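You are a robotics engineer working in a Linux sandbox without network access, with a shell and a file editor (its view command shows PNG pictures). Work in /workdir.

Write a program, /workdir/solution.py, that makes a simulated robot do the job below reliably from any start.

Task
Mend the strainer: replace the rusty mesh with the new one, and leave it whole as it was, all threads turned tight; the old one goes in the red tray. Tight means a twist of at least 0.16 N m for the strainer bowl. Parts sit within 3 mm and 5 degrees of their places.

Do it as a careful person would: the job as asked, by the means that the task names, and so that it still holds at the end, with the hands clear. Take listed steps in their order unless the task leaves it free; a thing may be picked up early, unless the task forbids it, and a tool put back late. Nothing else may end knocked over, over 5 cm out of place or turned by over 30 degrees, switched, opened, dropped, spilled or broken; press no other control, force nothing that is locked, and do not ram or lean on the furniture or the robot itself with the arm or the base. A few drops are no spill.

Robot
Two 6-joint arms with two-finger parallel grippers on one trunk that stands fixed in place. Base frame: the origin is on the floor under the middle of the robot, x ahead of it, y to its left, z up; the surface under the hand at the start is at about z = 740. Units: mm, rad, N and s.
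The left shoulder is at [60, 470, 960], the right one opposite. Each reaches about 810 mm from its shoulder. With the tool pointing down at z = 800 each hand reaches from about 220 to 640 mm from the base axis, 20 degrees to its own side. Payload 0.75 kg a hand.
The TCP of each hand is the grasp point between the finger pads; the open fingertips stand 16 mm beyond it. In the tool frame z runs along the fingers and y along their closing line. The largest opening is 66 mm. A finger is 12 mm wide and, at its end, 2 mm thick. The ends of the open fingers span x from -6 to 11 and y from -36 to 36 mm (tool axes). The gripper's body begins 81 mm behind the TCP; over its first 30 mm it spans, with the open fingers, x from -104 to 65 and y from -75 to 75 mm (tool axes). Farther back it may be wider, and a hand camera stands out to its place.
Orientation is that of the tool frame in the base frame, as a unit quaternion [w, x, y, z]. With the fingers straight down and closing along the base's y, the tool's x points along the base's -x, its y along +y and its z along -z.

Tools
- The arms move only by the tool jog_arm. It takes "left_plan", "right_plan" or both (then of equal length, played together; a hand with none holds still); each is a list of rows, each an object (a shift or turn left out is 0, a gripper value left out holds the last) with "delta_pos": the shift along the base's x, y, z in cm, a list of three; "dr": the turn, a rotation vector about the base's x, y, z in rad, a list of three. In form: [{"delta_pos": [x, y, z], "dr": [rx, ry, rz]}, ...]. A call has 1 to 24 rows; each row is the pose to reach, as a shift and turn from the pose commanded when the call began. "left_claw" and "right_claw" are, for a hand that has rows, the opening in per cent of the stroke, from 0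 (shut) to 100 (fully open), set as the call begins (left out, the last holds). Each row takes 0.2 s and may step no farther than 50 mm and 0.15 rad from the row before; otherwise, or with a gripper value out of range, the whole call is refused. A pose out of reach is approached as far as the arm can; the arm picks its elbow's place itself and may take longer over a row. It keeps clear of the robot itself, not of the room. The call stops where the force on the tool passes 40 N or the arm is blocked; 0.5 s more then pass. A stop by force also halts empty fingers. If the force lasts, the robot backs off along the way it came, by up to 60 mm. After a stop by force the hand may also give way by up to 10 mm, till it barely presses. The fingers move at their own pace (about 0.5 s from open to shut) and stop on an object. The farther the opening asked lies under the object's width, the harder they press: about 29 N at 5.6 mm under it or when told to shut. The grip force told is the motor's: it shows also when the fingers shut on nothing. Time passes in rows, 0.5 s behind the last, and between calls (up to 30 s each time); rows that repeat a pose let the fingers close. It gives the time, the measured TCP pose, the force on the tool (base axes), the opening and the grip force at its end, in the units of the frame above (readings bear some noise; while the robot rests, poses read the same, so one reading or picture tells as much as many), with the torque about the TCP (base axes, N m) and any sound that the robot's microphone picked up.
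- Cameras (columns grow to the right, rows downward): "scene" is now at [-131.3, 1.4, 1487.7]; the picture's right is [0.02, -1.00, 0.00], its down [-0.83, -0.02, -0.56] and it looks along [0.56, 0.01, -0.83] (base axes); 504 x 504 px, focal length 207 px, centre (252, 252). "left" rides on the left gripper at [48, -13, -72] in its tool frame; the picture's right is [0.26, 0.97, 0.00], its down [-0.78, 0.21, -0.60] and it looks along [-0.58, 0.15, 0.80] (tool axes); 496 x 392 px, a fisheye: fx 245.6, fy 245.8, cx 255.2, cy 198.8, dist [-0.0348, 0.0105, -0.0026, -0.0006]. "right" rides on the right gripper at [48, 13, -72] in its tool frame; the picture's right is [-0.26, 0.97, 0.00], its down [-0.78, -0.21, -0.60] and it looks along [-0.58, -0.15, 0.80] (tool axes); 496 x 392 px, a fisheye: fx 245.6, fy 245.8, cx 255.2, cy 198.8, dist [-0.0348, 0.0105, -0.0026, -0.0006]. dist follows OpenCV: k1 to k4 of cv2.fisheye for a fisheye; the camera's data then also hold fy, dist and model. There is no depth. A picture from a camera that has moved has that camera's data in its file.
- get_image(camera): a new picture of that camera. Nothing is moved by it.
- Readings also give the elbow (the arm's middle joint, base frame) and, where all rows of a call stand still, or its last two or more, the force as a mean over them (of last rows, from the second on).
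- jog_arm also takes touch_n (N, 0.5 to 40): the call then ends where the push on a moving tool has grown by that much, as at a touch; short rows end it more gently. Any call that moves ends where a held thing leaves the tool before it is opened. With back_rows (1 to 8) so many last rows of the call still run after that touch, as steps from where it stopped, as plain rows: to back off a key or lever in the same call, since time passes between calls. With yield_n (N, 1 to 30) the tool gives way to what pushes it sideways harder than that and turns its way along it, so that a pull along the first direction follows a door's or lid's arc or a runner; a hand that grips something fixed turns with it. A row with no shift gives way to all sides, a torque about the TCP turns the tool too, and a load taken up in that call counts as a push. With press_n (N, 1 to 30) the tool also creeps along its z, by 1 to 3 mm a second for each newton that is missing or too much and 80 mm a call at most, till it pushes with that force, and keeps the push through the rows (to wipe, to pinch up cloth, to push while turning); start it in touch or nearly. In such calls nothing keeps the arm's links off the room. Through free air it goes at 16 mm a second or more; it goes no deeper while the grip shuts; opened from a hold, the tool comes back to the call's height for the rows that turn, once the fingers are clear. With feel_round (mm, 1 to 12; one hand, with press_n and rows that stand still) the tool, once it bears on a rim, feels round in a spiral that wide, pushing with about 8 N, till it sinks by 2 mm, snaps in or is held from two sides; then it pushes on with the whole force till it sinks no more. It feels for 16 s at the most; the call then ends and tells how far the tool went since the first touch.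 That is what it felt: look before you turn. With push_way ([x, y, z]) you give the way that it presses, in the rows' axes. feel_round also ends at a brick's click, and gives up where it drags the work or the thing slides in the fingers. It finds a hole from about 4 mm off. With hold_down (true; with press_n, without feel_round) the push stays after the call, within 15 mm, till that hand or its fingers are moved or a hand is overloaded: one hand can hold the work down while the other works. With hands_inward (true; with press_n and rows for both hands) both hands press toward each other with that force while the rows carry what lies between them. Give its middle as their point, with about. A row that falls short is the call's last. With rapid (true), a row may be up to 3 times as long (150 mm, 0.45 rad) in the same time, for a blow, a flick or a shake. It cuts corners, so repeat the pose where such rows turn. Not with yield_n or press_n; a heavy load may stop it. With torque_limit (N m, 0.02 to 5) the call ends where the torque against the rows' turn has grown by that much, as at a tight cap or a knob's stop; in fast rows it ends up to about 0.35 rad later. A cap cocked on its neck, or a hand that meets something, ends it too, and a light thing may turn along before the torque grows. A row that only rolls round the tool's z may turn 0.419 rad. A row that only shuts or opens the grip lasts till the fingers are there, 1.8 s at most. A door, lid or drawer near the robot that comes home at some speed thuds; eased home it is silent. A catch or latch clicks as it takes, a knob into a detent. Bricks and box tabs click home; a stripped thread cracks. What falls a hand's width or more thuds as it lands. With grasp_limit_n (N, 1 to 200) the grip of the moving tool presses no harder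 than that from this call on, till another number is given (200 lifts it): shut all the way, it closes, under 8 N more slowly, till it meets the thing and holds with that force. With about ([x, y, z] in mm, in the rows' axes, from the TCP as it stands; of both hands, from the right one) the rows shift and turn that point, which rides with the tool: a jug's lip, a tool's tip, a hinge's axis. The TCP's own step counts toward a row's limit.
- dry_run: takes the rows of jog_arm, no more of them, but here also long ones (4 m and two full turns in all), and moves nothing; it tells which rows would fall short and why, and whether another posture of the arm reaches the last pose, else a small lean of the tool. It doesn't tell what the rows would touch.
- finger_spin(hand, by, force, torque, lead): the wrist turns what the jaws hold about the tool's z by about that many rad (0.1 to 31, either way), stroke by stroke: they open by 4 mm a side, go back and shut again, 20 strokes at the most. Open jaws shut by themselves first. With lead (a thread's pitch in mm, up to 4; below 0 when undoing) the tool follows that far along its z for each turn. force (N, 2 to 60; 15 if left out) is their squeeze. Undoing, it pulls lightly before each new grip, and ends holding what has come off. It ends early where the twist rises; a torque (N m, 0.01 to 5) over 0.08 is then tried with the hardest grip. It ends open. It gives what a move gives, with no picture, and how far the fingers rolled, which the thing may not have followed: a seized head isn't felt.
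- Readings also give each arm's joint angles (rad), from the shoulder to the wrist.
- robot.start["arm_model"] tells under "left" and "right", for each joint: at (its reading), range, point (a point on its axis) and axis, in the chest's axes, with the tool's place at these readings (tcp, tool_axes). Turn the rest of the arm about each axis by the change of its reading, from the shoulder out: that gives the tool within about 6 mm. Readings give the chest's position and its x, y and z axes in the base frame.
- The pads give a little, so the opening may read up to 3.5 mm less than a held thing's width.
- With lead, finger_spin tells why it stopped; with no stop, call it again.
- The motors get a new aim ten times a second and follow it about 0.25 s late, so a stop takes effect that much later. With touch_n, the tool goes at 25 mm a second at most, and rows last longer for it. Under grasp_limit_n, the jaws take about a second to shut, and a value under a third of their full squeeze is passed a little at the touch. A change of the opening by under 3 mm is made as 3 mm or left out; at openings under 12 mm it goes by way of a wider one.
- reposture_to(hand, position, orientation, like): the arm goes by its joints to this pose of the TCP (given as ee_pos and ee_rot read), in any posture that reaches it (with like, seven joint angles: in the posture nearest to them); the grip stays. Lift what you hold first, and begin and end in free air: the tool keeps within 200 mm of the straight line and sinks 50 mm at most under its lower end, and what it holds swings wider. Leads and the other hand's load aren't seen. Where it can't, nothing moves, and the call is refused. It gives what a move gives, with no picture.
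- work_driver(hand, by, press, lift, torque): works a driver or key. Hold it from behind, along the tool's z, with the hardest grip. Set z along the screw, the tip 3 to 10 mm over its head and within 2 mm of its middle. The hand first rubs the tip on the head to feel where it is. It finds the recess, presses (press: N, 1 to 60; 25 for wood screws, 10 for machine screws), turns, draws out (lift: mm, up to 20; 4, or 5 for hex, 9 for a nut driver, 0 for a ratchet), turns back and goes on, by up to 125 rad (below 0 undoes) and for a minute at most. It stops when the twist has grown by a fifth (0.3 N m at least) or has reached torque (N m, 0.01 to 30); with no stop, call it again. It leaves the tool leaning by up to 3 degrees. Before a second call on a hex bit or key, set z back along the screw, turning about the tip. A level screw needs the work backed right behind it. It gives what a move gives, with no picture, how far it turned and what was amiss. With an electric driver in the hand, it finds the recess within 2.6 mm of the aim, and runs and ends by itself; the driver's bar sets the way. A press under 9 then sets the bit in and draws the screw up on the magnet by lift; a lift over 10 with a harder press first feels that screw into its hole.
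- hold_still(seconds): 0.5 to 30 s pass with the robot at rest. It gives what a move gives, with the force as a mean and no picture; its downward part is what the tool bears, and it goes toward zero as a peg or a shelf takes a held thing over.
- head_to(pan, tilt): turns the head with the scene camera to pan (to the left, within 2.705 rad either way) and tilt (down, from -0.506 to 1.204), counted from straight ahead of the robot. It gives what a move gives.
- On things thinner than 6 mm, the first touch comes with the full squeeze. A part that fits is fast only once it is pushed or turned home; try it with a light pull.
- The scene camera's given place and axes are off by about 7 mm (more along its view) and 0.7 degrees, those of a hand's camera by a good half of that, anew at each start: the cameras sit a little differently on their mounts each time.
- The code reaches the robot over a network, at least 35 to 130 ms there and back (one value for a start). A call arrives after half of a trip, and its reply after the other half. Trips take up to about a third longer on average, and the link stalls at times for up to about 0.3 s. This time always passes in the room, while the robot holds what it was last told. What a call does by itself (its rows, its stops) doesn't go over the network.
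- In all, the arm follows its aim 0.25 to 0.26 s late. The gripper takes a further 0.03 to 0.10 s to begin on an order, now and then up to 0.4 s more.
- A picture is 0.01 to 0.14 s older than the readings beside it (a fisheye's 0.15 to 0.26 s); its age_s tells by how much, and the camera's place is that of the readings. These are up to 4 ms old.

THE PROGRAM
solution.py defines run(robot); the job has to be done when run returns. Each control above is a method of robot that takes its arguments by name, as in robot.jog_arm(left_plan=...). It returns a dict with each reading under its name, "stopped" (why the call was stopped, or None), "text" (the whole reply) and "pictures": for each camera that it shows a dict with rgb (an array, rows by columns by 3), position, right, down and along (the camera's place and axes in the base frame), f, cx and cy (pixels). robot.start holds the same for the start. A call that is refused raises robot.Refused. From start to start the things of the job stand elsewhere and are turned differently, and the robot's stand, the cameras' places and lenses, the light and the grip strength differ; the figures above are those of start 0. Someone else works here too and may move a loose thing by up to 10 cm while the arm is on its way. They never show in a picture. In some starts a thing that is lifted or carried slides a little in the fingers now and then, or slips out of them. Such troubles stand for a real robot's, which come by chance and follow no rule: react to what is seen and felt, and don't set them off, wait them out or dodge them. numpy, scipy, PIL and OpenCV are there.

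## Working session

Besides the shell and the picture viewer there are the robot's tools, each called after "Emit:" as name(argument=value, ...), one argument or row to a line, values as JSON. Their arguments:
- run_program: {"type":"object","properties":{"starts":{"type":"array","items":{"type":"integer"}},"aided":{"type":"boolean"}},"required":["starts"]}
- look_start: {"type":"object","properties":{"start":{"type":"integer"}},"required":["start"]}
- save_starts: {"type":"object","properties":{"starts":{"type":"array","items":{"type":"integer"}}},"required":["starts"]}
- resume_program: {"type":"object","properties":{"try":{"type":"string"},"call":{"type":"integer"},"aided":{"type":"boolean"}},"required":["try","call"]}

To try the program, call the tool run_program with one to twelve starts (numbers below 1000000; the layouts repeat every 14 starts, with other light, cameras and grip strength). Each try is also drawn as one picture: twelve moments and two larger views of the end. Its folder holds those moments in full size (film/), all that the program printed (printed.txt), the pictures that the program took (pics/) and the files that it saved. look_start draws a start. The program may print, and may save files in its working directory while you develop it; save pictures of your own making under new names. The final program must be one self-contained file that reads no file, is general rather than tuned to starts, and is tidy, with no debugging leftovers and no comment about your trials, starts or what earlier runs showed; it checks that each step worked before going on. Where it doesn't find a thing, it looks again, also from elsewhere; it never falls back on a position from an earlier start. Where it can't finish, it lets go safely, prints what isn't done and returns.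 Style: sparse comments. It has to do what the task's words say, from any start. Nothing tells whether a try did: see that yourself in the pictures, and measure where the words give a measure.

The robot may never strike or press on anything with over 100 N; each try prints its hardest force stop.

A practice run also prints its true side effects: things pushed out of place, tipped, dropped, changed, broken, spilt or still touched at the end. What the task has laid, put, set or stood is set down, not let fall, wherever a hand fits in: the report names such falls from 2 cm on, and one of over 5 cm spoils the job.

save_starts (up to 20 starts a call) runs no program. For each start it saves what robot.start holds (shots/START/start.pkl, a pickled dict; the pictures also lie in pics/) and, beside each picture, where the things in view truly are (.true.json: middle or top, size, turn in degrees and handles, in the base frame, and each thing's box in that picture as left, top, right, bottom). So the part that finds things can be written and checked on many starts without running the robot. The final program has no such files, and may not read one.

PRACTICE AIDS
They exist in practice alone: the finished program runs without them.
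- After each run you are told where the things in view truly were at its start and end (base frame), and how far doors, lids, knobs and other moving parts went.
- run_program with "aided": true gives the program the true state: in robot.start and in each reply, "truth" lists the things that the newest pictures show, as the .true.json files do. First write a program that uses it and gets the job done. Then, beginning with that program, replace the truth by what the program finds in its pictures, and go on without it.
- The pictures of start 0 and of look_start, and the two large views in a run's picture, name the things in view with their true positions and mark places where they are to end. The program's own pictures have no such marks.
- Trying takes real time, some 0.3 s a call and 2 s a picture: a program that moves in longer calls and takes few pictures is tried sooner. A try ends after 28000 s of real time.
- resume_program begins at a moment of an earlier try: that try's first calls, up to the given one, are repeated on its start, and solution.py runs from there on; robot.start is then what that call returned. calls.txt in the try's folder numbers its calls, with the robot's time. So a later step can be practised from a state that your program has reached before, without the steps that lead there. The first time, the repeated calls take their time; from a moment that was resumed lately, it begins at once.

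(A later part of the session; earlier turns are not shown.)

```bash
cd /workdir && cat src/30_shapes.py src/40_arm.py
```

```text
# ---------------------------------------------------------------- the things (mm, from each one's foot)

def rectangle(a, b, z, x=0.0):
    return np.array([[x + a, b, z], [x - a, b, z], [x - a, -b, z], [x + a, -b, z]], float)


def octagon(r, z):
    return np.array([r * heading(k * math.pi / 4) + z * Z for k in range(8)])


def box(low, high):
    return np.array(low, float), np.array(high, float)


def on_axis(z0, z1):
    return np.outer(np.linspace(z0, z1, 8), Z)


def standing(period=0.0):
    """Poses upright on the table, through one period of the thing's turn."""
    return [pose(TABLE * Z, turn(yaw * Z)) for yaw in np.arange(0, period + 0.01, 0.2)]


def upended(height):
    return [pose((TABLE + height) * Z, turn(math.pi * X))]


def lying(radius, pitch=0.0, period=2 * math.pi):
    """Poses on its side, with the thing's x pointing up."""
    return [pose((TABLE + radius) * Z, turn(yaw * Z) @ turn((pitch - math.pi / 2) * Y))
            for yaw in np.arange(0, period, math.pi / 8)]


class Thing:
    """marks: points that show its tint; rests: the ways in which it can rest on the table."""

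    def __init__(self, name, shape, tint, marks, rests, radius, height, turns=(0.0,), spin=1e-3):
        self.name, self.shape, self.tint, self.marks, self.rests = name, shape, tint, marks, rests
        self.radius, self.height, self.turns, self.spin = radius, height, turns, spin
        self.T = None


class Part(Thing):
    """A part of the strainer.

    seat, loose, entry, clear: its foot's height on the head when home, when only set on,
    where it begins to fit, and when free.
    level: that height now, while it is on the head.
    hold: the height on it that the fingertips reach down to; width: its width there.
    waist: the height and width at which it is taken when it has fallen over.
    """

    def __init__(self, *thing, seat, loose, entry, clear, hold, width, waist, snaps=False, **options):
        super().__init__(*thing, **options)
        self.seat, self.loose, self.entry, self.clear = seat, loose, entry, clear
        self.level, self.hold, self.width, self.waist, self.snaps = seat, hold, width, waist, snaps
        self.lying_pitch = math.acos(self.rests[-1][2, 2])
        self.lost = self.stuck = False
        self.failures = []

    def doubt(self):
        """Have the part looked for anew; a place where it twice could not be taken is then passed over."""
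        self.lost = True
        self.failures.append(self.middle)

    @property
    def upright(self):
        return self.T[2, 2] > 0.9

    @property
    def span(self):
        return self.width if self.upright else self.waist[1]

    @property
    def middle(self):
        return apply(self.T, self.height / 2 * Z)


PLATE, SEAT = 16.0, 58.0
BODY = Shape(rims=[(31, SEAT), (31, 24.5)], walls=[(31, 24.5, SEAT)],
             rings=[rectangle(84.6, 59.5, PLATE), rectangle(85, 60, 0),
                    rectangle(6.1, 21, 51, 46.7), rectangle(6.1, 21, 51, -46.7)],
             boxes=[box((-84.6, -59.5, 0), (84.6, 59.5, PLATE)), box((-58, -9, 28), (58, 9, 46)),
                    box((56, -13, 24), (75, 13, 50)), box((-75, -13, 24), (-56, 13, 50)),
                    box((40.6, -21, 0), (52.8, 21, 51)), box((-52.8, -21, 0), (-40.6, 21, 51))])
BARE = BODY.carrying(Shape(rims=[(20.8, SEAT), (20.1, 67), (11, 68.3), (3.96, 119)],
                           walls=[(11, SEAT, 68.3), (3.96, 68.3, 119)], glass=[(20.1, SEAT, 67)]))
TUBE = Shape(rims=[(15, 52.3), (11.55, 52.3), (15, 0)], walls=[(14.4, 0, 52.3)])
HAT = Shape(rims=[(15.05, 4.2), (15.05, 0), (4.2, 0), (8.7, 4.2), (8.3, 17)],
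            walls=[(15.05, 0, 4.2), (8.7, 4.2, 16)])
JAR = Shape(rims=[(25, 74.3), (25, 12), (25, 0)], walls=[(15, 79.4, 93), (22.5, 0.5, 73)], glass=[(25, 0, 74.3)],
            rings=[octagon(16.3, 93), octagon(16.3, 79.4)])
SLEEVE = Shape(rims=[(29, 0), (29, 97.5), (27, 101), (10.4, 101), (10.3, 116)],
               walls=[(29, 0, 97.5), (10.4, 101, 115)], boxes=[box((-19, -19, 90), (19, 19, 101))])
DISH = Shape(rings=[rectangle(65, 55, 30), rectangle(61, 51, 30)])


def mesh(name):
    return Part(name, TUBE, anything, on_axis(10, 52), standing() + lying(15, period=math.pi), 15, 52.3,
                seat=SEAT, loose=SEAT, entry=68.3, clear=119, hold=34, width=28.8, waist=(38, 28.8))


def keeper():
    return Part("keeper", HAT, red_speck, on_axis(3, 14), standing() + upended(17) + lying(13.5, -0.47), 15, 17,
                seat=110.3, loose=111.3, entry=119, clear=119, hold=8.5, width=16.8, waist=(2, 29), snaps=True)


def bowl():
    return Part("bowl", JAR, anything, on_axis(10, 90), standing(0.7) + lying(25), 25, 93, turns=(-0.26, 0, 0.26),
                spin=0.15, seat=SEAT, loose=64.5, entry=67, clear=128, hold=50, width=48.8, waist=(54, 48.8))


def cover():
    return Part("cover", SLEEVE, blue, np.r_[on_axis(20, 95), octagon(18, 101)], standing() + lying(29), 29, 116,
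                seat=SEAT, loose=59, entry=132.3, clear=151, hold=106, width=20.4, waist=(111, 20.4), snaps=True)


def tray():
    return Thing("tray", DISH, red, np.r_[rectangle(45, 35, 18), rectangle(25, 20, 18)], standing(math.pi),
                 85, 30, spin=0.15)


def head(stack):
    """The head as it looks with these parts on it."""
    shape, top, tint, marks = BARE, 119, anything, on_axis(30, 90)
    for part in stack:
        top = max(top, part.level + part.height)
        if part.shape is SLEEVE:
            shape, tint, marks = BODY.carrying(SLEEVE, part.level), blue, part.marks + SEAT * Z
        elif part.shape is JAR:
            shape = BODY.carrying(Shape(JAR.rims[:1], JAR.walls, JAR.glass), part.level)
        else:
            shape = shape.carrying(part.shape, part.level)
    return Thing("head", shape, tint, marks, standing(math.pi), 104, top, spin=0.1)


# ---------------------------------------------------------------- the arms

TIP = np.array([3.0, 0, 16])
HAND = np.array([[x, y, z] for x in np.linspace(-104, 65, 8) for y in np.linspace(-75, 75, 7) for z in (-81, -111)]
                + [[70, y, -60] for y in (-30, 0, 30)] + [[x, y, -170] for x in (-45, 45) for y in (-45, 0, 45)])
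FINGERS = np.array([[x, side * y, z] for side in (-1, 1) for x, y, z in ((3, 30, 16), (12, 42, -10), (-23, 45, -45))])
SHUT = np.array([[x, side * y, z] for side in (-1, 1) for x, y, z in ((12, 13, -10), (-23, 20, -45))])


class Link:
    """The robot, with its newest readings and the sounds heard since they were last cleared."""

    def __init__(self, robot):
        self.robot, self.readings, self.sounds = robot, dict(robot.start), ""

    def call(self, name, **arguments):
        try:
            reply = getattr(self.robot, name)(**arguments)
        except self.robot.Refused as refusal:
            raise Trouble(f"{name} was refused: {refusal}") from None
        self.readings.update(reply)
        self.sounds += str(reply.get("heard") or "")
        return reply

    def picture(self, camera):
        return self.call("get_image", camera=camera)["pictures"][camera]


class Arm:
    """One arm, moved in joint terms so that the play in its joints can be led."""

    JOINTS = [0, 1, 3, 4, 5, 6]
    PLAY = np.array([2.4, 11.3, 6.8, 2.6, 2.8, 1.7]) * 1e-3
    STIFFNESS = np.array([230, 230, 230, 150, 150, 9]) * 1e3
    SAG = 4.4e-5
    STROKE = 66.0

    def __init__(self, link, side):
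        self.link, self.side = link, side
        start = link.readings
        model = start["arm_model"][side]
        chest = np.array(start["chest position"], float)
        self.home = np.array(model["at"])[self.JOINTS]
        self.limits = np.array(model["range"])[self.JOINTS]
        self.pivots = np.array(model["point"])[self.JOINTS] + chest
        self.axes = unit(np.array(model["axis"], float)[self.JOINTS])
        u, _, v = np.linalg.svd(np.array(model["tool_axes"]).T)
        self.home_tool = pose(np.array(model["tcp"]) + chest, u @ v)
        along = self.home_tool[:3, 2]
        self.axes[5], self.pivots[5] = np.sign(self.axes[5] @ along) * along, self.home_tool[:3, 3]
        self.shoulder = self.pivots[1]
        self.hand_length = np.linalg.norm(self.home_tool[:3, 3] - self.pivots[4])
        self.upper = np.linalg.norm(self.pivots[2] - self.pivots[1])
        self.fore = np.linalg.norm(self.pivots[4] - self.pivots[2])
        self.bias, self.offset, self.trim = np.zeros(6), np.zeros(3), np.zeros(6)
        self.aim = self.hung(self.q)
        self.held = self.grasp = self.span = None
        self.mount = inverse(self.reading()) @ View.given(start["pictures"][side])

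    def forward(self, q):
        T, axes, pivots = np.eye(4), [], []
        for axis, pivot, R in zip(self.axes, self.pivots, turn(self.axes * (q - self.home)[:, None])):
            axes.append(T[:3, :3] @ axis)
            pivots.append(apply(T, pivot))
            T = T @ pose(pivot - R @ pivot, R)
        T = T @ self.home_tool
        return T, np.r_[np.cross(axes, T[:3, 3] - np.array(pivots)).T, np.array(axes).T]

    def solve(self, goal, q):
        """Joint angles near q for a tool pose, or None."""
        scale = np.array([1, 1, 1, 200, 200, 200.0])
        for _ in range(30):
            T, J = self.forward(q)
            miss = np.r_[goal[:3, 3] - T[:3, 3], turn_of(goal[:3, :3] @ T[:3, :3].T)] * scale
            if np.abs(miss).max() < 0.02:
                return q
            J = J * scale[:, None]
            step = np.linalg.solve(J.T @ J + 4 * np.eye(6), J.T @ miss)
            q = q + step / max(1, np.abs(step).max() / 0.4)
        return None

    def reading(self):
        w, x, y, z = self.link.readings[self.side + "_ee_rot"]
        return pose(self.link.readings[self.side + "_ee_pos"], Rotation.from_quat([x, y, z, w]).as_matrix())

    @property
    def q(self):
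        coarse = np.array(self.link.readings[self.side + "_joint angles"])[self.JOINTS]
        fine = self.solve(self.reading(), coarse)
        return coarse if fine is None else fine

    def tool_at(self, q):
        return shifted(self.forward(q + self.bias)[0], self.offset)

    @property
    def tool(self):
        return self.tool_at(self.q)

    @property
    def width(self):
        return self.link.readings[self.side + "_grip_width"]

    def outward(self, p):
        return bearing(p - self.shoulder)

    def wrist(self, T):
        """The wrist's place from the shoulder."""
        return T[:3, 3] - self.hand_length * T[:3, 2] - self.offset - self.shoulder

    def slack(self, T):
        """How much farther the wrist could be from the shoulder."""
        bend = self.limits[2, 0] + self.bias[2]
        reach = math.hypot(self.upper + self.fore * math.cos(bend), self.fore * math.sin(bend))
        return reach - np.linalg.norm(self.wrist(T))

    def comfort(self, T):
        """1 where the arm is not stretched, straight at the wrist or at its own stand; below 0 where it cannot work."""
        wrist = self.wrist(T)
        far = np.linalg.norm(wrist)
        opening = math.acos(np.clip((far ** 2 + self.fore ** 2 - self.upper ** 2) / (2 * far * self.fore), -1, 1))
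        pitch = math.atan2(wrist[2], flat(wrist)) - opening
        bend = np.linalg.norm(between(math.cos(pitch) * heading(bearing(wrist)) + math.sin(pitch) * Z, T[:3, 2]))
        body = apply(T, HAND)
        ahead = (body[:, 0] - np.interp(body[:, 2], [825, 865], [168, 140])).min()
        return min(1.0, (self.slack(T) - 8) / 20, (far - 170) / 40, ahead / 20,
                   (bend - 0.15) / 0.25, (1.95 - bend) / 0.2)

    def in_reach(self, T):
        """T, drawn toward the shoulder if it is too far."""
        while self.slack(T) < 10 and flat(self.wrist(T)) > 100:
            T = shifted(T, -3 * heading(bearing(self.wrist(T))))
        return T

    def calibrate(self, sightings):
        """Fit the joints' errors to sightings (joint readings, pose in the camera) of one upright thing."""
        spread = np.array([0.015, 0.02, 0.025, 0.045, 0.03, 0.03, 6, 6, 12, 1e3, 1e3])
        weights = np.array([1, 1, 1, 100, 100])
        x = np.zeros(11)
        for _ in range(4):
            rows, misses = [np.diag(1 / spread)], [-x / spread]
            for q, seen in sightings:
                T, J = self.forward(q + x[:6])
                thing = T @ self.mount @ seen
                point, axis = apply(thing, 100 * Z), thing[:3, 2]
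                row = np.zeros((5, 11))
                row[:3, :6] = J[:3] + np.cross(J[3:].T, point - T[:3, 3]).T
                row[3:, :6] = np.cross(J[3:].T, axis).T[:2]
                row[:3, 6:9], row[:2, 9:] = np.eye(3), -np.eye(2)
                rows.append(row * weights[:, None])
                misses.append(np.r_[np.r_[x[9:], TABLE + 100] - point - x[6:9], -axis[:2]] * weights)
            x += np.linalg.lstsq(np.concatenate(rows), np.concatenate(misses), rcond=None)[0]
        self.bias, self.offset = x[:6], x[6:9]
        return np.abs(misses[1:]).max()

    def route(self, goals, step=30.0):
        """Joint readings along straight lines through the goals; None if out of reach or the wrist would flip."""
        q = self.q + self.bias
        T, path = self.forward(q)[0], []
        for goal in goals:
            goal = shifted(goal, -self.offset)
            shift, twist = goal[:3, 3] - T[:3, 3], turn_of(goal[:3, :3] @ T[:3, :3].T)
            n = max(1, math.ceil(np.linalg.norm(shift) / step), math.ceil(np.linalg.norm(twist) / 0.1))
            for k in range(1, n + 1):
                q = self.solve(pose(T[:3, 3] + shift * k / n, turn(twist * k / n) @ T[:3, :3]), q)
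                if q is None or q[4] < 0.1 or np.any(np.clip(q - self.bias, *self.limits.T) != q - self.bias):
                    return None
                path.append(q - self.bias)
            T = goal
        return path

    def hung(self, q):
        """The aim at which the joints hang at q, amid their play."""
        return q + self.trim + np.array([0, self.SAG * self.forward(q)[1][2, 1], 0, 0, 0, 0])

    def send(self, aims, **options):
        """Command a series of joint aims."""
        rows = [self.forward(self.aim)[0]]
        for T in (self.forward(aim)[0] for aim in aims):
            last = rows[-1]
            shift, twist = T[:3, 3] - last[:3, 3], turn_of(T[:3, :3] @ last[:3, :3].T)
            rolls = np.linalg.norm(shift) < 1e-3 and np.linalg.norm(np.cross(twist, T[:3, 2])) < 1e-4
            n = max(1, math.ceil(np.linalg.norm(shift) / 48),
                    math.ceil(np.linalg.norm(twist) / (0.41 if rolls else 0.14)))
            rows += [pose(last[:3, 3] + shift * k / n, turn(twist * k / n) @ last[:3, :3]) for k in range(1, n + 1)]
        for first in range(0, len(rows) - 1, 24):
            base = rows[first]
            plan = [{"delta_pos": ((T[:3, 3] - base[:3, 3]) / 10).tolist(),
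                     "dr": turn_of(T[:3, :3] @ base[:3, :3].T).tolist()} for T in rows[first + 1:first + 25]]
            reply = self.link.call("jog_arm", **{self.side + "_plan": plan}, **options)
            if reply["stopped"]:
                self.aim = (self.q + self.hung(self.q)) / 2
                raise Stopped(f"the {self.side} arm was stopped: {reply['stopped']}")
            if "out of reach" in reply["text"]:
                self.aim = self.hung(self.q)
                if np.linalg.norm((self.forward(self.aim)[0] - rows[-1])[:3, 3]) > 20:
                    raise Stopped(f"the {self.side} arm fell short")
                return
        self.aim = aims[-1]

    def follow(self, path, free=True):
        """Run through joint readings, each joint led by its play in the way it has to go.

        After a move in free air, what is missed goes into the trim; what is too much for that corrects the aim.
        """
        q = self.q
        moving = np.abs(np.array(path) - q).max(0) > 7e-4
        path = [np.where(moving, goal, q) for goal in path]
        last = path[-1] - (path[-2] if len(path) > 1 else q)
        if np.abs(last).max() > 0.02:
            path[-1:] = [path[-1] - 0.35 * last, path[-1] - 0.08 * last, path[-1]]
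        lead, aims = self.aim - self.hung(q), []
        for goal in path:
            way = np.clip((goal - q) / 3e-4, -1, 1)
            new = np.clip(lead + np.abs(way) * (np.sign(way) * self.PLAY - lead), -self.PLAY, self.PLAY)
            if not aims and np.abs(new - lead).max() > 0.006:
                aims.append(self.hung(q) + new)
            q, lead = goal, new
            aims.append(self.hung(q) + lead)
        self.send(aims + aims[-1:] * 2)
        if free:
            miss = np.clip(q - self.q, -0.025, 0.025)
            wanted = self.trim + miss - 0.5 * np.clip(miss, -0.005, 0.005)
            self.trim = np.clip(wanted, -0.015, 0.015)
            self.aim = self.aim - wanted + self.trim

    def move(self, *goals, step=12.0, free=True):
        path = self.route(goals, step)
        if path is None:
            raise Trouble(f"the {self.side} arm cannot reach {np.round(goals[-1][:3, 3])}")
        self.follow(path, free)

    def miss(self, goal, point=(0, 0, 0)):
        return apply(goal, point) - apply(self.tool, point)

    def relax(self):
        """Aim at where the joints are, so that they push neither way."""
        self.send([self.hung(self.q)])

    def push(self, force):
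        """Bear on what the hand touches with this force, and no more to the sides than need be."""
        q = self.q
        torque = self.forward(q)[1][:3].T @ force
        aim = self.hung(q) + torque / self.STIFFNESS + self.PLAY * np.clip(torque / 300, -1, 1)
        self.send([aim] * 3)

    def roll(self, by, pace=0.4, **options):
        """Turn the hand about its own axis; gives the twist that then works against it."""
        n = max(1, math.ceil(abs(by) / pace))
        self.send([self.aim + np.eye(6)[5] * by * k / n for k in range(1, n + 1)], **options)
        return math.copysign(1, by) * self.link.readings[self.side + "_moment"][2]

    def grip(self, width):
        claw = float(np.clip(100 * width / self.STROKE, 0, 100))
        self.link.call("jog_arm", **{self.side + "_plan": [{}, {}], self.side + "_claw": claw})

    def close_on(self, span):
        """Shut the fingers; True if they meet something that wide."""
        self.relax()
        self.grip(0)
        self.span = span
        note("gripped", self.width)
        return self.holds

    @property
    def holds(self):
        return abs(self.width - self.span) < 4

    def view(self, picture, q):
        view = View(picture, self.tool_at(q) @ self.mount)
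        mask_fingers(view, self.tool_at(q), self.width)
        return view

    def look(self):
        return self.view(self.link.picture(self.side), self.q)
```

```bash
cd /workdir && cat src/50_bench.py
```

```text
# ---------------------------------------------------------------- looking and moving about

SEEN, SURE, CERTAIN = 0.45, 0.55, 0.66
NEAREST = 255.0


def hand_pose(point, yaw, tilt, axis=Z, tip=TIP):
    R = turn(between(Z, axis)) @ attitude(yaw, tilt)
    return pose(point - R @ tip, R)


def facing(T):
    """The heading toward which the hand at T looks."""
    return bearing(np.cross(T[:3, 1], Z))


def at_height(p, z):
    return np.array([p[0], p[1], z])


def grounded(T):
    return aligned(shifted(T, (TABLE - T[2, 3]) * Z))


def apart(places, p):
    """The level distance of each of the places from p."""
    return np.linalg.norm(places[..., :2] - p[:2], axis=-1)


def in_rectangle(places, T, a, b):
    """Whether places, seen from above, lie in a rectangle of these half sizes about T."""
    return np.all(np.abs((places[..., :2] - T[:2, 3]) @ T[:2, :2]) < [a, b], -1)


class Bench:
    """What is on the table, and the ways to look at it and to move among it."""

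    def __init__(self, robot):
        self.link = Link(robot)
        self.arms = self.right, self.left = Arm(self.link, "right"), Arm(self.link, "left")
        self.cover, self.bowl, self.keeper = cover(), bowl(), keeper()
        self.old, self.new = mesh("rusty mesh"), mesh("new mesh")
        self.parts = [self.old, self.new, self.keeper, self.bowl, self.cover]
        self.stack = [self.old, self.keeper, self.bowl, self.cover]
        self.tray = tray()
        self.H = self.ground = None
        self.shunned, self.misses = [], 0
        self.surveyed = self.head_lost = self.steadied = False

    def loose_parts(self, but=None):
        """The parts that are known to rest on the table."""
        busy = self.stack + [arm.held for arm in self.arms] + [but]
        return [part for part in self.parts if part.T is not None and not part.lost and part not in busy]

    def obstacles(self, but=None):
        """Upright drums (place, radius, top) round all that stands on the table."""
        if self.H is None:
            return []
        drums = [(self.H[:3, 3], 31, TABLE + head(self.stack).height), (self.H[:3, 3], 60, TABLE + PLATE)]
        for x, y, radius, top in ((54, 30, 42, PLATE), (46, 11, 13, 52), (63, 0, 17, 52)):
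            drums += [(place, radius, TABLE + top) for place in apply(self.H, rectangle(x, y, 0))]
        for thing in [self.tray] + self.loose_parts(but):
            ends = apply(thing.T, [[0, 0, 0], [0, 0, thing.height]])
            lean = flat(thing.T[:3, 2])
            drums.append((ends.mean(0), thing.radius + lean * thing.height / 2, ends[:, 2].max() + lean * thing.radius))
        return drums

    def clearance(self, T, but=None, fingers=FINGERS):
        """The gap between the hand at T and everything else."""
        body = apply(T, HAND)
        points = np.r_[body, apply(T, fingers)]
        gaps = [np.maximum(apart(points, place) - radius, points[:, 2] - top).min()
                for place, radius, top in self.obstacles(but)]
        return min(*gaps, body[:, 2].min() - TABLE, body[:, 1].min() - self.ground.side + 5)

    def hands_apart(self, T):
        """The gap between the right hand at T and the left one, where that holds the head down."""
        if not self.steadied:
            return np.inf
        return np.linalg.norm(apply(T, HAND)[:, None] - apply(self.left.tool, HAND), axis=2).min()

    def way(self, arm, goal):
        """A route to a tool pose over whatever stands between, or None."""
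        start = arm.tool
        line = np.linspace(start[:3, 3], goal[:3, 3], 20)
        tops = [top for place, radius, top in self.obstacles() if apart(line, place).min() < radius + 110]
        floor = 15 + max(tops + [TABLE + (200 if self.H is None else 62)])
        points = np.r_[HAND, FINGERS]
        if arm.held:
            points = np.r_[points, apply(arm.grasp, octagon(arm.held.radius, 0))]

        def raised(T):
            return arm.in_reach(shifted(T, max(0, floor - apply(T, points)[:, 2].min()) * Z))

        def plumb(T, yaw):
            return raised(pose(T[:3, 3], attitude(yaw)))

        detour = [plumb(start, facing(start)), plumb(pose(line[10]), arm.outward(line[10])), plumb(goal, facing(goal))]
        for stops in ([], detour):
            path = arm.route([raised(start), *stops, raised(goal), goal], 36)
            if path:
                return path
        return None

    def go(self, arm, goal):
        path = self.way(arm, goal)
        if path is None:
            raise Trouble(f"the {arm.side} arm has no way to {np.round(goal[:3, 3])}")
        arm.follow(path)

    def rest(self, arm):
        place = np.array([arm.shoulder[0] + 300, 0.8 * arm.shoulder[1], TABLE + 250])
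        if np.linalg.norm(arm.tool[:3, 3] - place) > 60:
            self.go(arm, hand_pose(place, arm.outward(place), 0))

    def travel(self, arm, goal):
        if not self.steadied:
            self.rest(self.left if arm is self.right else self.right)
        self.go(arm, goal)

    def scan(self, *things):
        """The scene camera's view, and where it shows these things to stand."""
        for arm in self.arms:
            self.rest(arm)
        for pan, tilt in ((0, 1.0), (-0.3, 0.85), (0.3, 1.15)):
            self.link.call("head_to", pan=pan, tilt=tilt)
            view = View(self.link.picture("scene"))
            fits = [search(view, thing, lambda p: (np.abs(p[:, 0] - 420) < 280) & (np.abs(p[:, 1]) < 600))
                    for thing in things]
            note("survey", *[(fit.p, fit.score) for fit in fits])
            missing = [thing.name for thing, fit in zip(things, fits) if fit.score < SURE]
            if not missing:
                return view, *(grounded(fit.T) for fit in fits)
        raise Trouble(f"the {missing[0]} is nowhere in sight")

    def survey(self):
        """Find the strainer, the tray and the bare table."""
        view, self.H, self.tray.T = self.scan(head(self.stack), self.tray)
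        self.ground = Ground(view, [(self.H[:3, 3], 104), (self.tray.T[:3, 3], self.tray.radius)])
        self.surveyed = True

    def calibrate(self, arm):
        """Learn the hand camera's place and the joints' errors from four views of the strainer."""
        strainer = head(self.stack)
        top = apply(self.H, strainer.height * Z)
        arm.grip(arm.STROKE)
        shots = []
        for swing, tilt, back, up in ((0, 0.1, 130, 25), (0.9, 0.2, 70, 35), (-0.9, 0.2, 70, 35), (0, 0.3, 40, 30)):
            yaw = arm.outward(top) + swing
            self.travel(arm, arm.in_reach(hand_pose(top - back * heading(yaw) + up * Z, yaw, tilt)))
            shots.append((self.link.picture(arm.side), arm.q))
        arm.mount = find_mount([picture for picture, _ in shots], arm.mount, arm.width)
        sightings = []
        for picture, q in shots:
            view = arm.view(picture, q)
            fit = track(view, strainer, self.H, 35, lean=0.06)
            note("view", fit.p, fit.score)
            if fit.score > SURE:
                sightings.append((q, inverse(view.T) @ fit.T))
        if len(sightings) < 3 or arm.calibrate(sightings) > 6:
            self.surveyed = False
            raise Trouble(f"the {arm.side} hand's views of the strainer do not agree")
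        q, seen = sightings[-1]
        found = aligned(arm.tool_at(q) @ arm.mount @ seen)
        error = at_height((self.H - found)[:3, 3], 0)
        arm.offset, self.H = arm.offset + error, shifted(found, error)
        note("calibrated", arm.bias * 1e3, arm.offset, found[:3, 3])

    def see_head(self, view, blockers=()):
        fit = revisit(view, head(self.stack), aligned(self.H), (8, 30, 130), blockers, lean=0.015)
        note("head", fit.p, fit.axis * 57.3, fit.score, fit.weakest)
        self.head_lost = fit.score < SEEN
        if self.head_lost:
            raise Trouble("the strainer is not where it was")
        self.H = fit.T
        return fit.T

    def sees_tray(self, view, blockers=()):
        guesses = sweep(view, self.tray, [grounded(self.tray.T)], 35, blockers, view.tint(self.tray), keep=6)
        fit = polish(view, self.tray, guesses, [0.02, 0.02, self.tray.spin, 10, 10, 1], blockers)
        note("tray", fit.p, fit.score, fit.weakest, likeness(view, self.tray, fit.T))
        if fit.score * likeness(view, self.tray, fit.T) > 0.35:
            self.tray.T = fit.T
        return self.tray.T is fit.T

    def see_part(self, view, part):
        """The pose of a part that is on the head or about where it was on the table."""
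        if part in self.stack:
            part.T = self.see_head(view) @ pose(part.level * Z)
            return part.T
        fit = revisit(view.of(part), part, aligned(part.T) if part.upright else part.T, (7, 22),
                      lean=0.02 if part.upright else 0.08)
        note(part.name, fit.p, fit.axis * 57.3, fit.score, fit.weakest)
        if fit.weakest < SEEN:
            part.lost = True
            raise Trouble(f"the {part.name} is not where it was")
        part.T = fit.T
        return fit.T

    def see_held(self, arm, view):
        """Measure how the part sits in the fingers."""
        part, local = arm.held, view.of(arm.held).within(arm.tool)
        if not arm.holds:
            raise Trouble(f"the {part.name} is no longer in the fingers")
        spread, down = [0.04, 0.04, part.spin, 3, 1.5, 3], -arm.tool[2, :3]

        def fitted(slide, swing, yaw=0.0):
            guess = pose(TIP + slide * down, turn(swing * Y)) @ shifted(arm.grasp, -TIP) @ pose(R=turn(yaw * Z))
            fit = refine(local, part.shape, guess, spread, blur=5)
            fit.score -= 0.02 * bool(slide or swing) + 0.001 * abs(slide)
            return fit

        fits = [fitted(0, 0, yaw) for yaw in part.turns]
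        for slides, swings in (((-3, 0, 4), (0, 0.1, -0.1)), (range(-8, 33, 4), (0, 0.1, -0.1, 0.25, -0.25))):
            fits += [fitted(slide, swing) for slide in slides for swing in swings]
            fit = refine(local, part.shape, max(fits, key=SCORE).T, spread, blur=1.3)
            if fit.score > 0.62:
                break
        note("held", fit.p, fit.axis * 57.3, fit.score)
        if fit.score > SURE or fit.score > 0.4 and np.linalg.norm(fit.p - arm.grasp[:3, 3]) < 4:
            arm.grasp = fit.T
        part.T = arm.tool @ arm.grasp
        return part.T

    def look_down(self, post, back, up):
        """A picture of a place on the table, by the hand on its side."""
        arm = self.left if post[1] > 0 else self.right
        yaw = arm.outward(post)
        tops = [top + 20 for place, radius, top in self.obstacles() if flat(place - post) < radius + back + 110]
        place = np.maximum(post - back * heading(yaw), [NEAREST, self.ground.side + 110, 0])
        arm.grip(arm.STROKE)
        self.travel(arm, arm.in_reach(hand_pose(at_height(place, max(tops + [TABLE + up])), yaw, 0)))
        return arm.look()

    def locate_head(self):
        for back, up in ((90, 200), (150, 220), (30, 240)):
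            with contextlib.suppress(Trouble):
                self.see_head(self.look_down(self.H[:3, 3], back, up))
                return
        raise Trouble("the strainer is nowhere in sight")

    def spot(self, view, part, post):
        """The part's likeliest pose in a view of the place post, on the table or on the strainer's plate."""
        others = [(head(self.stack).shape, self.H)] + [(other.shape, other.T) for other in self.loose_parts(part)]
        decoys = [place for place in part.failures if sum(flat(place - other) < 25 for other in part.failures) > 1]

        def on_table(places):
            fit = self.ground.open_at(places, 0.85 * part.radius) & (apart(places, post) < 280)
            for taken in [T[:3, 3] for _, T in others] + decoys:
                fit &= apart(places, taken) > 30
            return fit & (np.min([apart(places, arm.shoulder) for arm in self.arms], 0) < 760)

        def on_plate(places):
            return on_table(places) & in_rectangle(places, self.H, 95, 70)

        fits = []
        for level, allowed in ((0, on_table), (PLATE, on_plate)):
            blockers = [(shape, shifted(T, -level * Z)) for shape, T in others]
            fit = search(view.within(pose(level * Z)), part, allowed, blockers)
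            fits.append(Fit(shifted(fit.T, level * Z), fit.score))
        return max(fits, key=SCORE)

    def confirm(self, part, post):
        """The fit of a part near post on which a second, closer look agrees; else an empty fit."""
        for back, up in ((90, 170), (50, 110), (70, 120)):
            fit = self.spot(self.look_down(post, back, up), part, post)
            note("search", part.name, post, fit.p, fit.axis, fit.score)
            if fit.score < 0.5:
                break
            post, before = apply(fit.T, part.height / 2 * Z), post
            if up < 170 and flat(post - before) < 20 and fit.score > SURE:
                return fit
        return Fit()

    def locate(self, part):
        """Look for a part, first near where it was, then farther and farther off; after a miss, from other places."""
        aside = 60 * bool(self.misses) * heading(2.4 * self.misses)
        posts = [np.array([x, y, TABLE]) + aside for y in (230, 60, -70, -230, -400) for x in (340, 520)]
        if part.T is not None:
            posts = [part.middle + aside] + sorted(posts, key=lambda post: flat(post - part.middle))
        best = Fit()
        for post in posts:
            best = max(best, self.confirm(part, post), key=SCORE)
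            if best.score > CERTAIN:
                break
        if best.score < SURE:
            self.misses, part.failures = self.misses + 1, []
            raise Trouble(f"the {part.name} is nowhere in sight")
        part.T, part.lost = best.T, False
```

```bash
cd /workdir && cat src/60_hands.py
```

```text
# ---------------------------------------------------------------- picking and placing

GRIPS = sorted((0.6 * abs(tilt - 0.28) + 0.2 * abs(swing), tilt, swing)
               for tilt in (-0.5, -0.25, *np.arange(0, 0.78, 0.07)) for swing in (0, 0.5, -0.5, 1, -1, 1.5, -1.5))
STEEPEST, LEAN = 0.78, 0.62


class Handler(Bench):
    """Picking parts up, standing them upright and setting them down."""

    def grip_pose(self, arm, part, T, tilt, swing=0.0):
        point = apply(T, part.hold * Z)
        return hand_pose(point, arm.outward(point) + swing, tilt, T[:3, 2])

    def best_grip(self, arm, part, place, later, routed=False):
        """How well (above 0 if at all) the arm takes the part at place and holds it at later places; tilt; swing."""
        best = (-99, -99, 0.0, 0.0)
        for cost, tilt, swing in GRIPS:
            if 1 - cost < best[0]:
                break
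            G = self.grip_pose(arm, part, pose(place), tilt, swing)
            gap = self.hands_apart(G) / 2.5 if part in self.stack else self.clearance(G, part)
            worth = min(arm.comfort(G), (gap - 4) / 16)
            if worth - cost > best[0]:
                poses = [self.grip_pose(arm, part, pose(p), tilt) for p in later]
                worth = min(worth, *map(arm.comfort, poses + [shifted(G, 60 * Z)] * (part not in self.stack)))
            if worth - cost > best[0] and (not routed or worth < 0 or self.way(arm, G)):
                best = worth - cost, worth, tilt, swing
        return best[1:]

    def head_places(self, part):
        return [apply(self.H, z * Z) for z in (part.seat, part.clear + 15)]

    def handiness(self, part, place):
        """How well the right hand can take the part from there to the head: above 0 if at all."""
        worth, tilt, _ = self.best_grip(self.right, part, place, self.head_places(part))
        return min(worth - 0.2, (0.6 - tilt) / 0.3, 1 + 5 * tilt)

    def places(self, part, arm, margin=22):
        """Bare places for a part, in the arm's reach and well apart from the others; the handy ones first."""
        points = self.ground.points[::4, ::4].reshape(-1, 3)
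        room, depth = (grid[::4, ::4].ravel() for grid in (self.ground.room, self.ground.depth))
        room = np.min([room] + [apart(points, place) - radius for place, radius, _ in self.obstacles(part)], 0)
        room -= max(part.radius, part.height / 2 * self.lays(arm))
        fit = (room > margin) & (depth > 85) & self.ground.open_at(points)
        fit &= np.abs(apart(points, arm.shoulder) - 470) < 210
        for other in self.loose_parts(part):
            fit &= apart(points, other.middle) > 63 + margin + part.radius + other.radius
        for place in self.shunned:
            fit &= apart(points, place) > 50
        stretch = np.maximum(apart(points, self.right.shoulder) - 590, 0)
        cost = apart(points, self.H[:3, 3]) - 4 * np.minimum(room, 60) + 3 * stretch
        found = [k for k in np.argsort(cost) if fit[k]]
        handy = np.zeros(len(points))
        handy[found[:120]] = [self.handiness(part, points[k]) for k in found[:120]]
        cost += 1e3 * (handy < 0.2) - 300 * np.minimum(handy, 0.8)
        return [points[k] for k in sorted(found, key=cost.__getitem__)]

    def align(self, arm, goal, tolerance, point=TIP, tries=3, upward=2.5):
        """Look and move until the hand is at the pose that goal makes of a picture."""
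        for k in range(tries + 1):
            G = goal(arm.look())
            miss = arm.miss(G, point)
            twist = np.linalg.norm(turn_of(G[:3, :3] @ arm.tool[:3, :3].T))
            note("align", miss, twist * 57.3)
            there = flat(miss) < tolerance and abs(miss[2]) < max(upward, tolerance) and twist < 0.02 * tolerance
            if there or k == tries:
                return G
            if flat(miss) > 25:
                self.travel(arm, G)
            else:
                arm.move(G)

    def hover(self, arm, part, grip):
        """Bring the open fingers over a part; grip gives the tool's pose for a pose of the part."""
        if part in self.stack:
            part.T = self.H @ pose(part.level * Z)
        arm.grip(part.span + 24)
        top = part.T[2, 3] + (part.height if part.upright else part.radius)
        above = top + 22 - apply(grip(part.T), TIP)[2]
        self.travel(arm, arm.in_reach(shifted(grip(part.T), (above + 8) * Z)))
        self.align(arm, lambda view: arm.in_reach(shifted(grip(self.see_part(view, part)), above * Z)), 3.5, upward=12)

    def pick(self, arm, part, grip):
        try:
            self.hover(arm, part, grip)
            arm.move(grip(part.T))
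            self.align(arm, lambda view: grip(self.see_part(view, part)), 1.2, upward=1.5, tries=4)
            if not arm.close_on(part.span):
                raise Trouble(f"the fingers missed the {part.name}")
        except Trouble:
            if part not in self.stack:
                part.doubt()
            raise
        arm.held, arm.grasp, part.failures = part, inverse(arm.tool) @ part.T, []
        view = arm.look()
        self.see_held(arm, view)
        return view

    def pick_upright(self, arm, part, later):
        """Take a standing part with a grip that also serves at the later places."""
        place = apply(self.H, part.level * Z) if part in self.stack else part.T[:3, 3]
        _, tilt, swing = self.best_grip(arm, part, place, later, routed=True)
        note("grip", part.name, _, tilt, swing)
        return self.pick(arm, part, lambda T: self.grip_pose(arm, part, T, tilt, swing))

    def rise(self, arm, by):
        arm.move(arm.in_reach(shifted(arm.tool, by * Z)), step=15)

    def release(self, arm):
        part = arm.held
        part.T = arm.tool @ arm.grasp
        arm.relax()
        arm.grip(arm.span + 20)
        arm.held = None
        self.rise(arm, part.T[2, 3] + part.height + 22 - apply(arm.tool, TIP)[2])

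    def holding_at(self, arm, place, axis=Z, swing=0.0):
        """The tool's pose that has the held part's foot at place, the hand swung that far from facing outward.

        The part stands along axis, or as nearly so as the hand can tilt; where that is too little, it lies.
        """
        yaw, tilt = arm.outward(place) + swing, math.acos(-arm.grasp[2, 2])
        if tilt < STEEPEST + 0.08:
            G = aligned(arm.tool @ arm.grasp, axis) @ inverse(arm.grasp)
            R = turn(wrap(yaw - facing(G)) * axis) @ G[:3, :3]
        else:
            R = attitude(yaw, min(STEEPEST, tilt - arm.held.lying_pitch * self.lays(arm)))
        return pose(place - R @ arm.grasp[:3, 3], R)

    def lays(self, arm):
        """Whether the held part is too far from upright in the fingers to be stood up."""
        return arm.held is not None and math.acos(-arm.grasp[2, 2]) > arm.held.lying_pitch - 0.3

    def resting_at(self, arm, place, swing):
        """The tool's pose that has the held part's middle over place and its lowest point as high."""
        G = self.holding_at(arm, place, swing=swing)
        axis = (G @ arm.grasp)[:3, 2]
        lowest = min(z * axis[2] - r * flat(axis) for r, z in arm.held.shape.rims)
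        return shifted(G, -at_height(axis * arm.held.height / 2, lowest))

    def set_down(self, arm, place, swing):
        """Lower the held part until the hand lags behind its aim, and let go."""
        part, lag = arm.held, 0.0

        def holding(height):
            return self.resting_at(arm, place + height * Z, swing)

        self.travel(arm, holding(35))
        self.see_held(arm, arm.look())
        for height in (18, 9, *range(0, -25, -3)):
            arm.move(holding(height), step=5, free=False)
            before, lag = lag, -arm.miss(holding(height), arm.grasp[:3, 3])[2]
            note("down", height, lag)
            if lag > max(2.5, before + 1):
                if height + lag > 8:
                    self.see_held(arm, arm.look())
                if -arm.miss(holding(0), arm.grasp[:3, 3])[2] < 8 + 4 * (lag > 6):
                    laid = self.lays(arm)
                    self.release(arm)
                    if not laid:
                        part.T = pose(place) @ pose(R=aligned(part.T)[:3, :3])
                    return self.see_part(arm.look(), part)
                if lag > 12:
                    break
        self.shunned.append(place)
        raise Trouble(f"the {part.name} did not touch down")

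    def fallen_grip(self, part, T, lean, roll=0.0, bank=0.0):
        """The tool's pose for taking a fallen part at T: leaning over its top, rolled, and banked about its axis."""
        along = T[:3, 2] if flat(T[:3, 2]) > 0.5 else T[:3, 0]
        G = hand_pose(apply(T, part.waist[0] * Z), bearing(along) + roll, -lean, tip=TIP - (3.5 if bank else 7) * Z)
        return T @ pose(R=turn(bank * Z)) @ inverse(T) @ G

    def ease(self, arm, part, G):
        """Above 0 where the arm can take a fallen part with the tool at G."""
        tips = apply(G, TIP + np.outer([-1, 1], (part.waist[1] / 2 + 13) * Y))
        return min(arm.comfort(G), arm.comfort(shifted(G, 45 * Z)), self.clearance(G, part) / 10,
                   (tips[:, 2].min() - TABLE - 1) / 3)

    def choose(self, arm, places, gap):
        """The first of the places at which the arm can set the held part down with ease, and the hand's swing there.

        A part that has to be laid down is to point so that it can be stood up next.
        """
        part, lays = arm.held, self.lays(arm)
        swings = (0.9, -0.9, 2.2, -2.2, 1.6, -1.6, 0) if lays else (0, 0.7, -0.7, 1.2, -1.2)
        demands = (0.75, 0.55), (0.3, 0.1), (0.1, -np.inf)
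        for (least, then), swing, place in itertools.product(demands, swings, places):
            G = self.resting_at(arm, place, swing)
            if lays and self.ease(arm, part, self.fallen_grip(part, G @ arm.grasp, LEAN)) < then:
                continue
            if (all(arm.comfort(shifted(G, up * Z)) > least for up in (-6, 35, 70))
                    and self.clearance(G, part) > gap and self.way(arm, shifted(G, -20 * Z))):
                note("park", place, swing, least, lays)
                return place, swing
        raise Trouble(f"there is no room to put the {part.name} down")

    def park(self, arm):
        """Set the held part down on a bare place; on a cramped one if need be."""
        try:
            choice = self.choose(arm, self.places(arm.held, arm), 12)
        except Trouble:
            choice = self.choose(arm, self.places(arm.held, arm, margin=0), 8)
        self.set_down(arm, *choice)

    def erect(self, part):
        """Take a fallen part with the hand leaning over its top, and stand it up; False if no hand can get at it.

        A part that does not allow that is taken in some other way and laid down so that it does.
        """
        ways = [part.T]
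        if part.shape is TUBE:
            ways += [part.T @ pose(part.height * Z, turn(math.pi * X))]
        elif part.T[2, 2] < -0.9:
            ways += [part.T @ pose(R=turn(k * math.pi / 4 * Z)) for k in range(1, 8)]

        def merit(T, arm, lean, roll, bank):
            G = self.fallen_grip(part, T, lean, roll, bank)
            ease, twist = self.ease(arm, part, G), abs(wrap(facing(G) - arm.outward(part.middle)))
            gain = 0.6 if lean == LEAN else -0.2 * abs(lean)
            return (ease > 0.1) * (1 + ease + gain - 0.7 * abs(bank) - 0.05 * twist)

        options = [(T, arm, lean, roll, bank) for T in ways for arm in self.arms
                   for lean, roll in ((LEAN, 0), (0, 0), (0, math.pi), (0.3, 0), (-0.3, 0), (-0.6, 0))
                   for bank in (0, 0.28, -0.28, 0.55, -0.55)]
        for T, arm, *style in sorted(options, key=lambda option: -merit(*option)):
            if merit(T, arm, *style) > 0 and self.way(arm, self.fallen_grip(part, T, *style)):
                note("erect", part.name, arm.side, merit(T, arm, *style), style)
                part.T = T
                self.pick(arm, part, lambda T: self.fallen_grip(part, T, *style))
                self.rise(arm, 40)
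                self.park(arm)
                return True
        return False

    def shift(self, part):
        """Carry a standing part to a better place; False if neither hand can get at it."""
        here, options = part.T[:3, 3], []
        self.shunned.append(here)
        for arm in self.arms:
            for place in self.places(part, arm)[:8] if flat(here - arm.shoulder) < 760 else []:
                options.append((self.best_grip(arm, part, here, [place], routed=True)[0], arm, place))
        worth, arm, place = max(options, key=lambda option: min(option[0], 0.75), default=(0, None, None))
        note("shift", part.name, worth, arm and arm.side)
        if worth > 0:
            self.pick_upright(arm, part, [place])
            self.rise(arm, 30)
            self.park(arm)
        return worth > 0

    def bring_near(self, part):
        """Move the part to where the right hand can use it, or else a neighbour that is in the way."""
        near = [other for other in self.loose_parts(part)
                if other.upright and other is not self.old and flat(other.middle - part.middle) < 160]
        near.sort(key=lambda other: flat(other.middle - part.middle))
        if not any(self.shift(one) for one in [part] * int(part.upright) + near):
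            part.doubt()
            raise Trouble(f"neither hand can get at the {part.name}")

    def make_handy(self, part):
        if part.T is None:
            self.locate(part)
        for _ in range(5):
            if part.upright and self.handiness(part, part.T[:3, 3]) >= 0:
                return
            if part.upright or not self.erect(part):
                self.bring_near(part)
        raise Trouble(f"the {part.name} cannot be brought within the right hand's reach")
```

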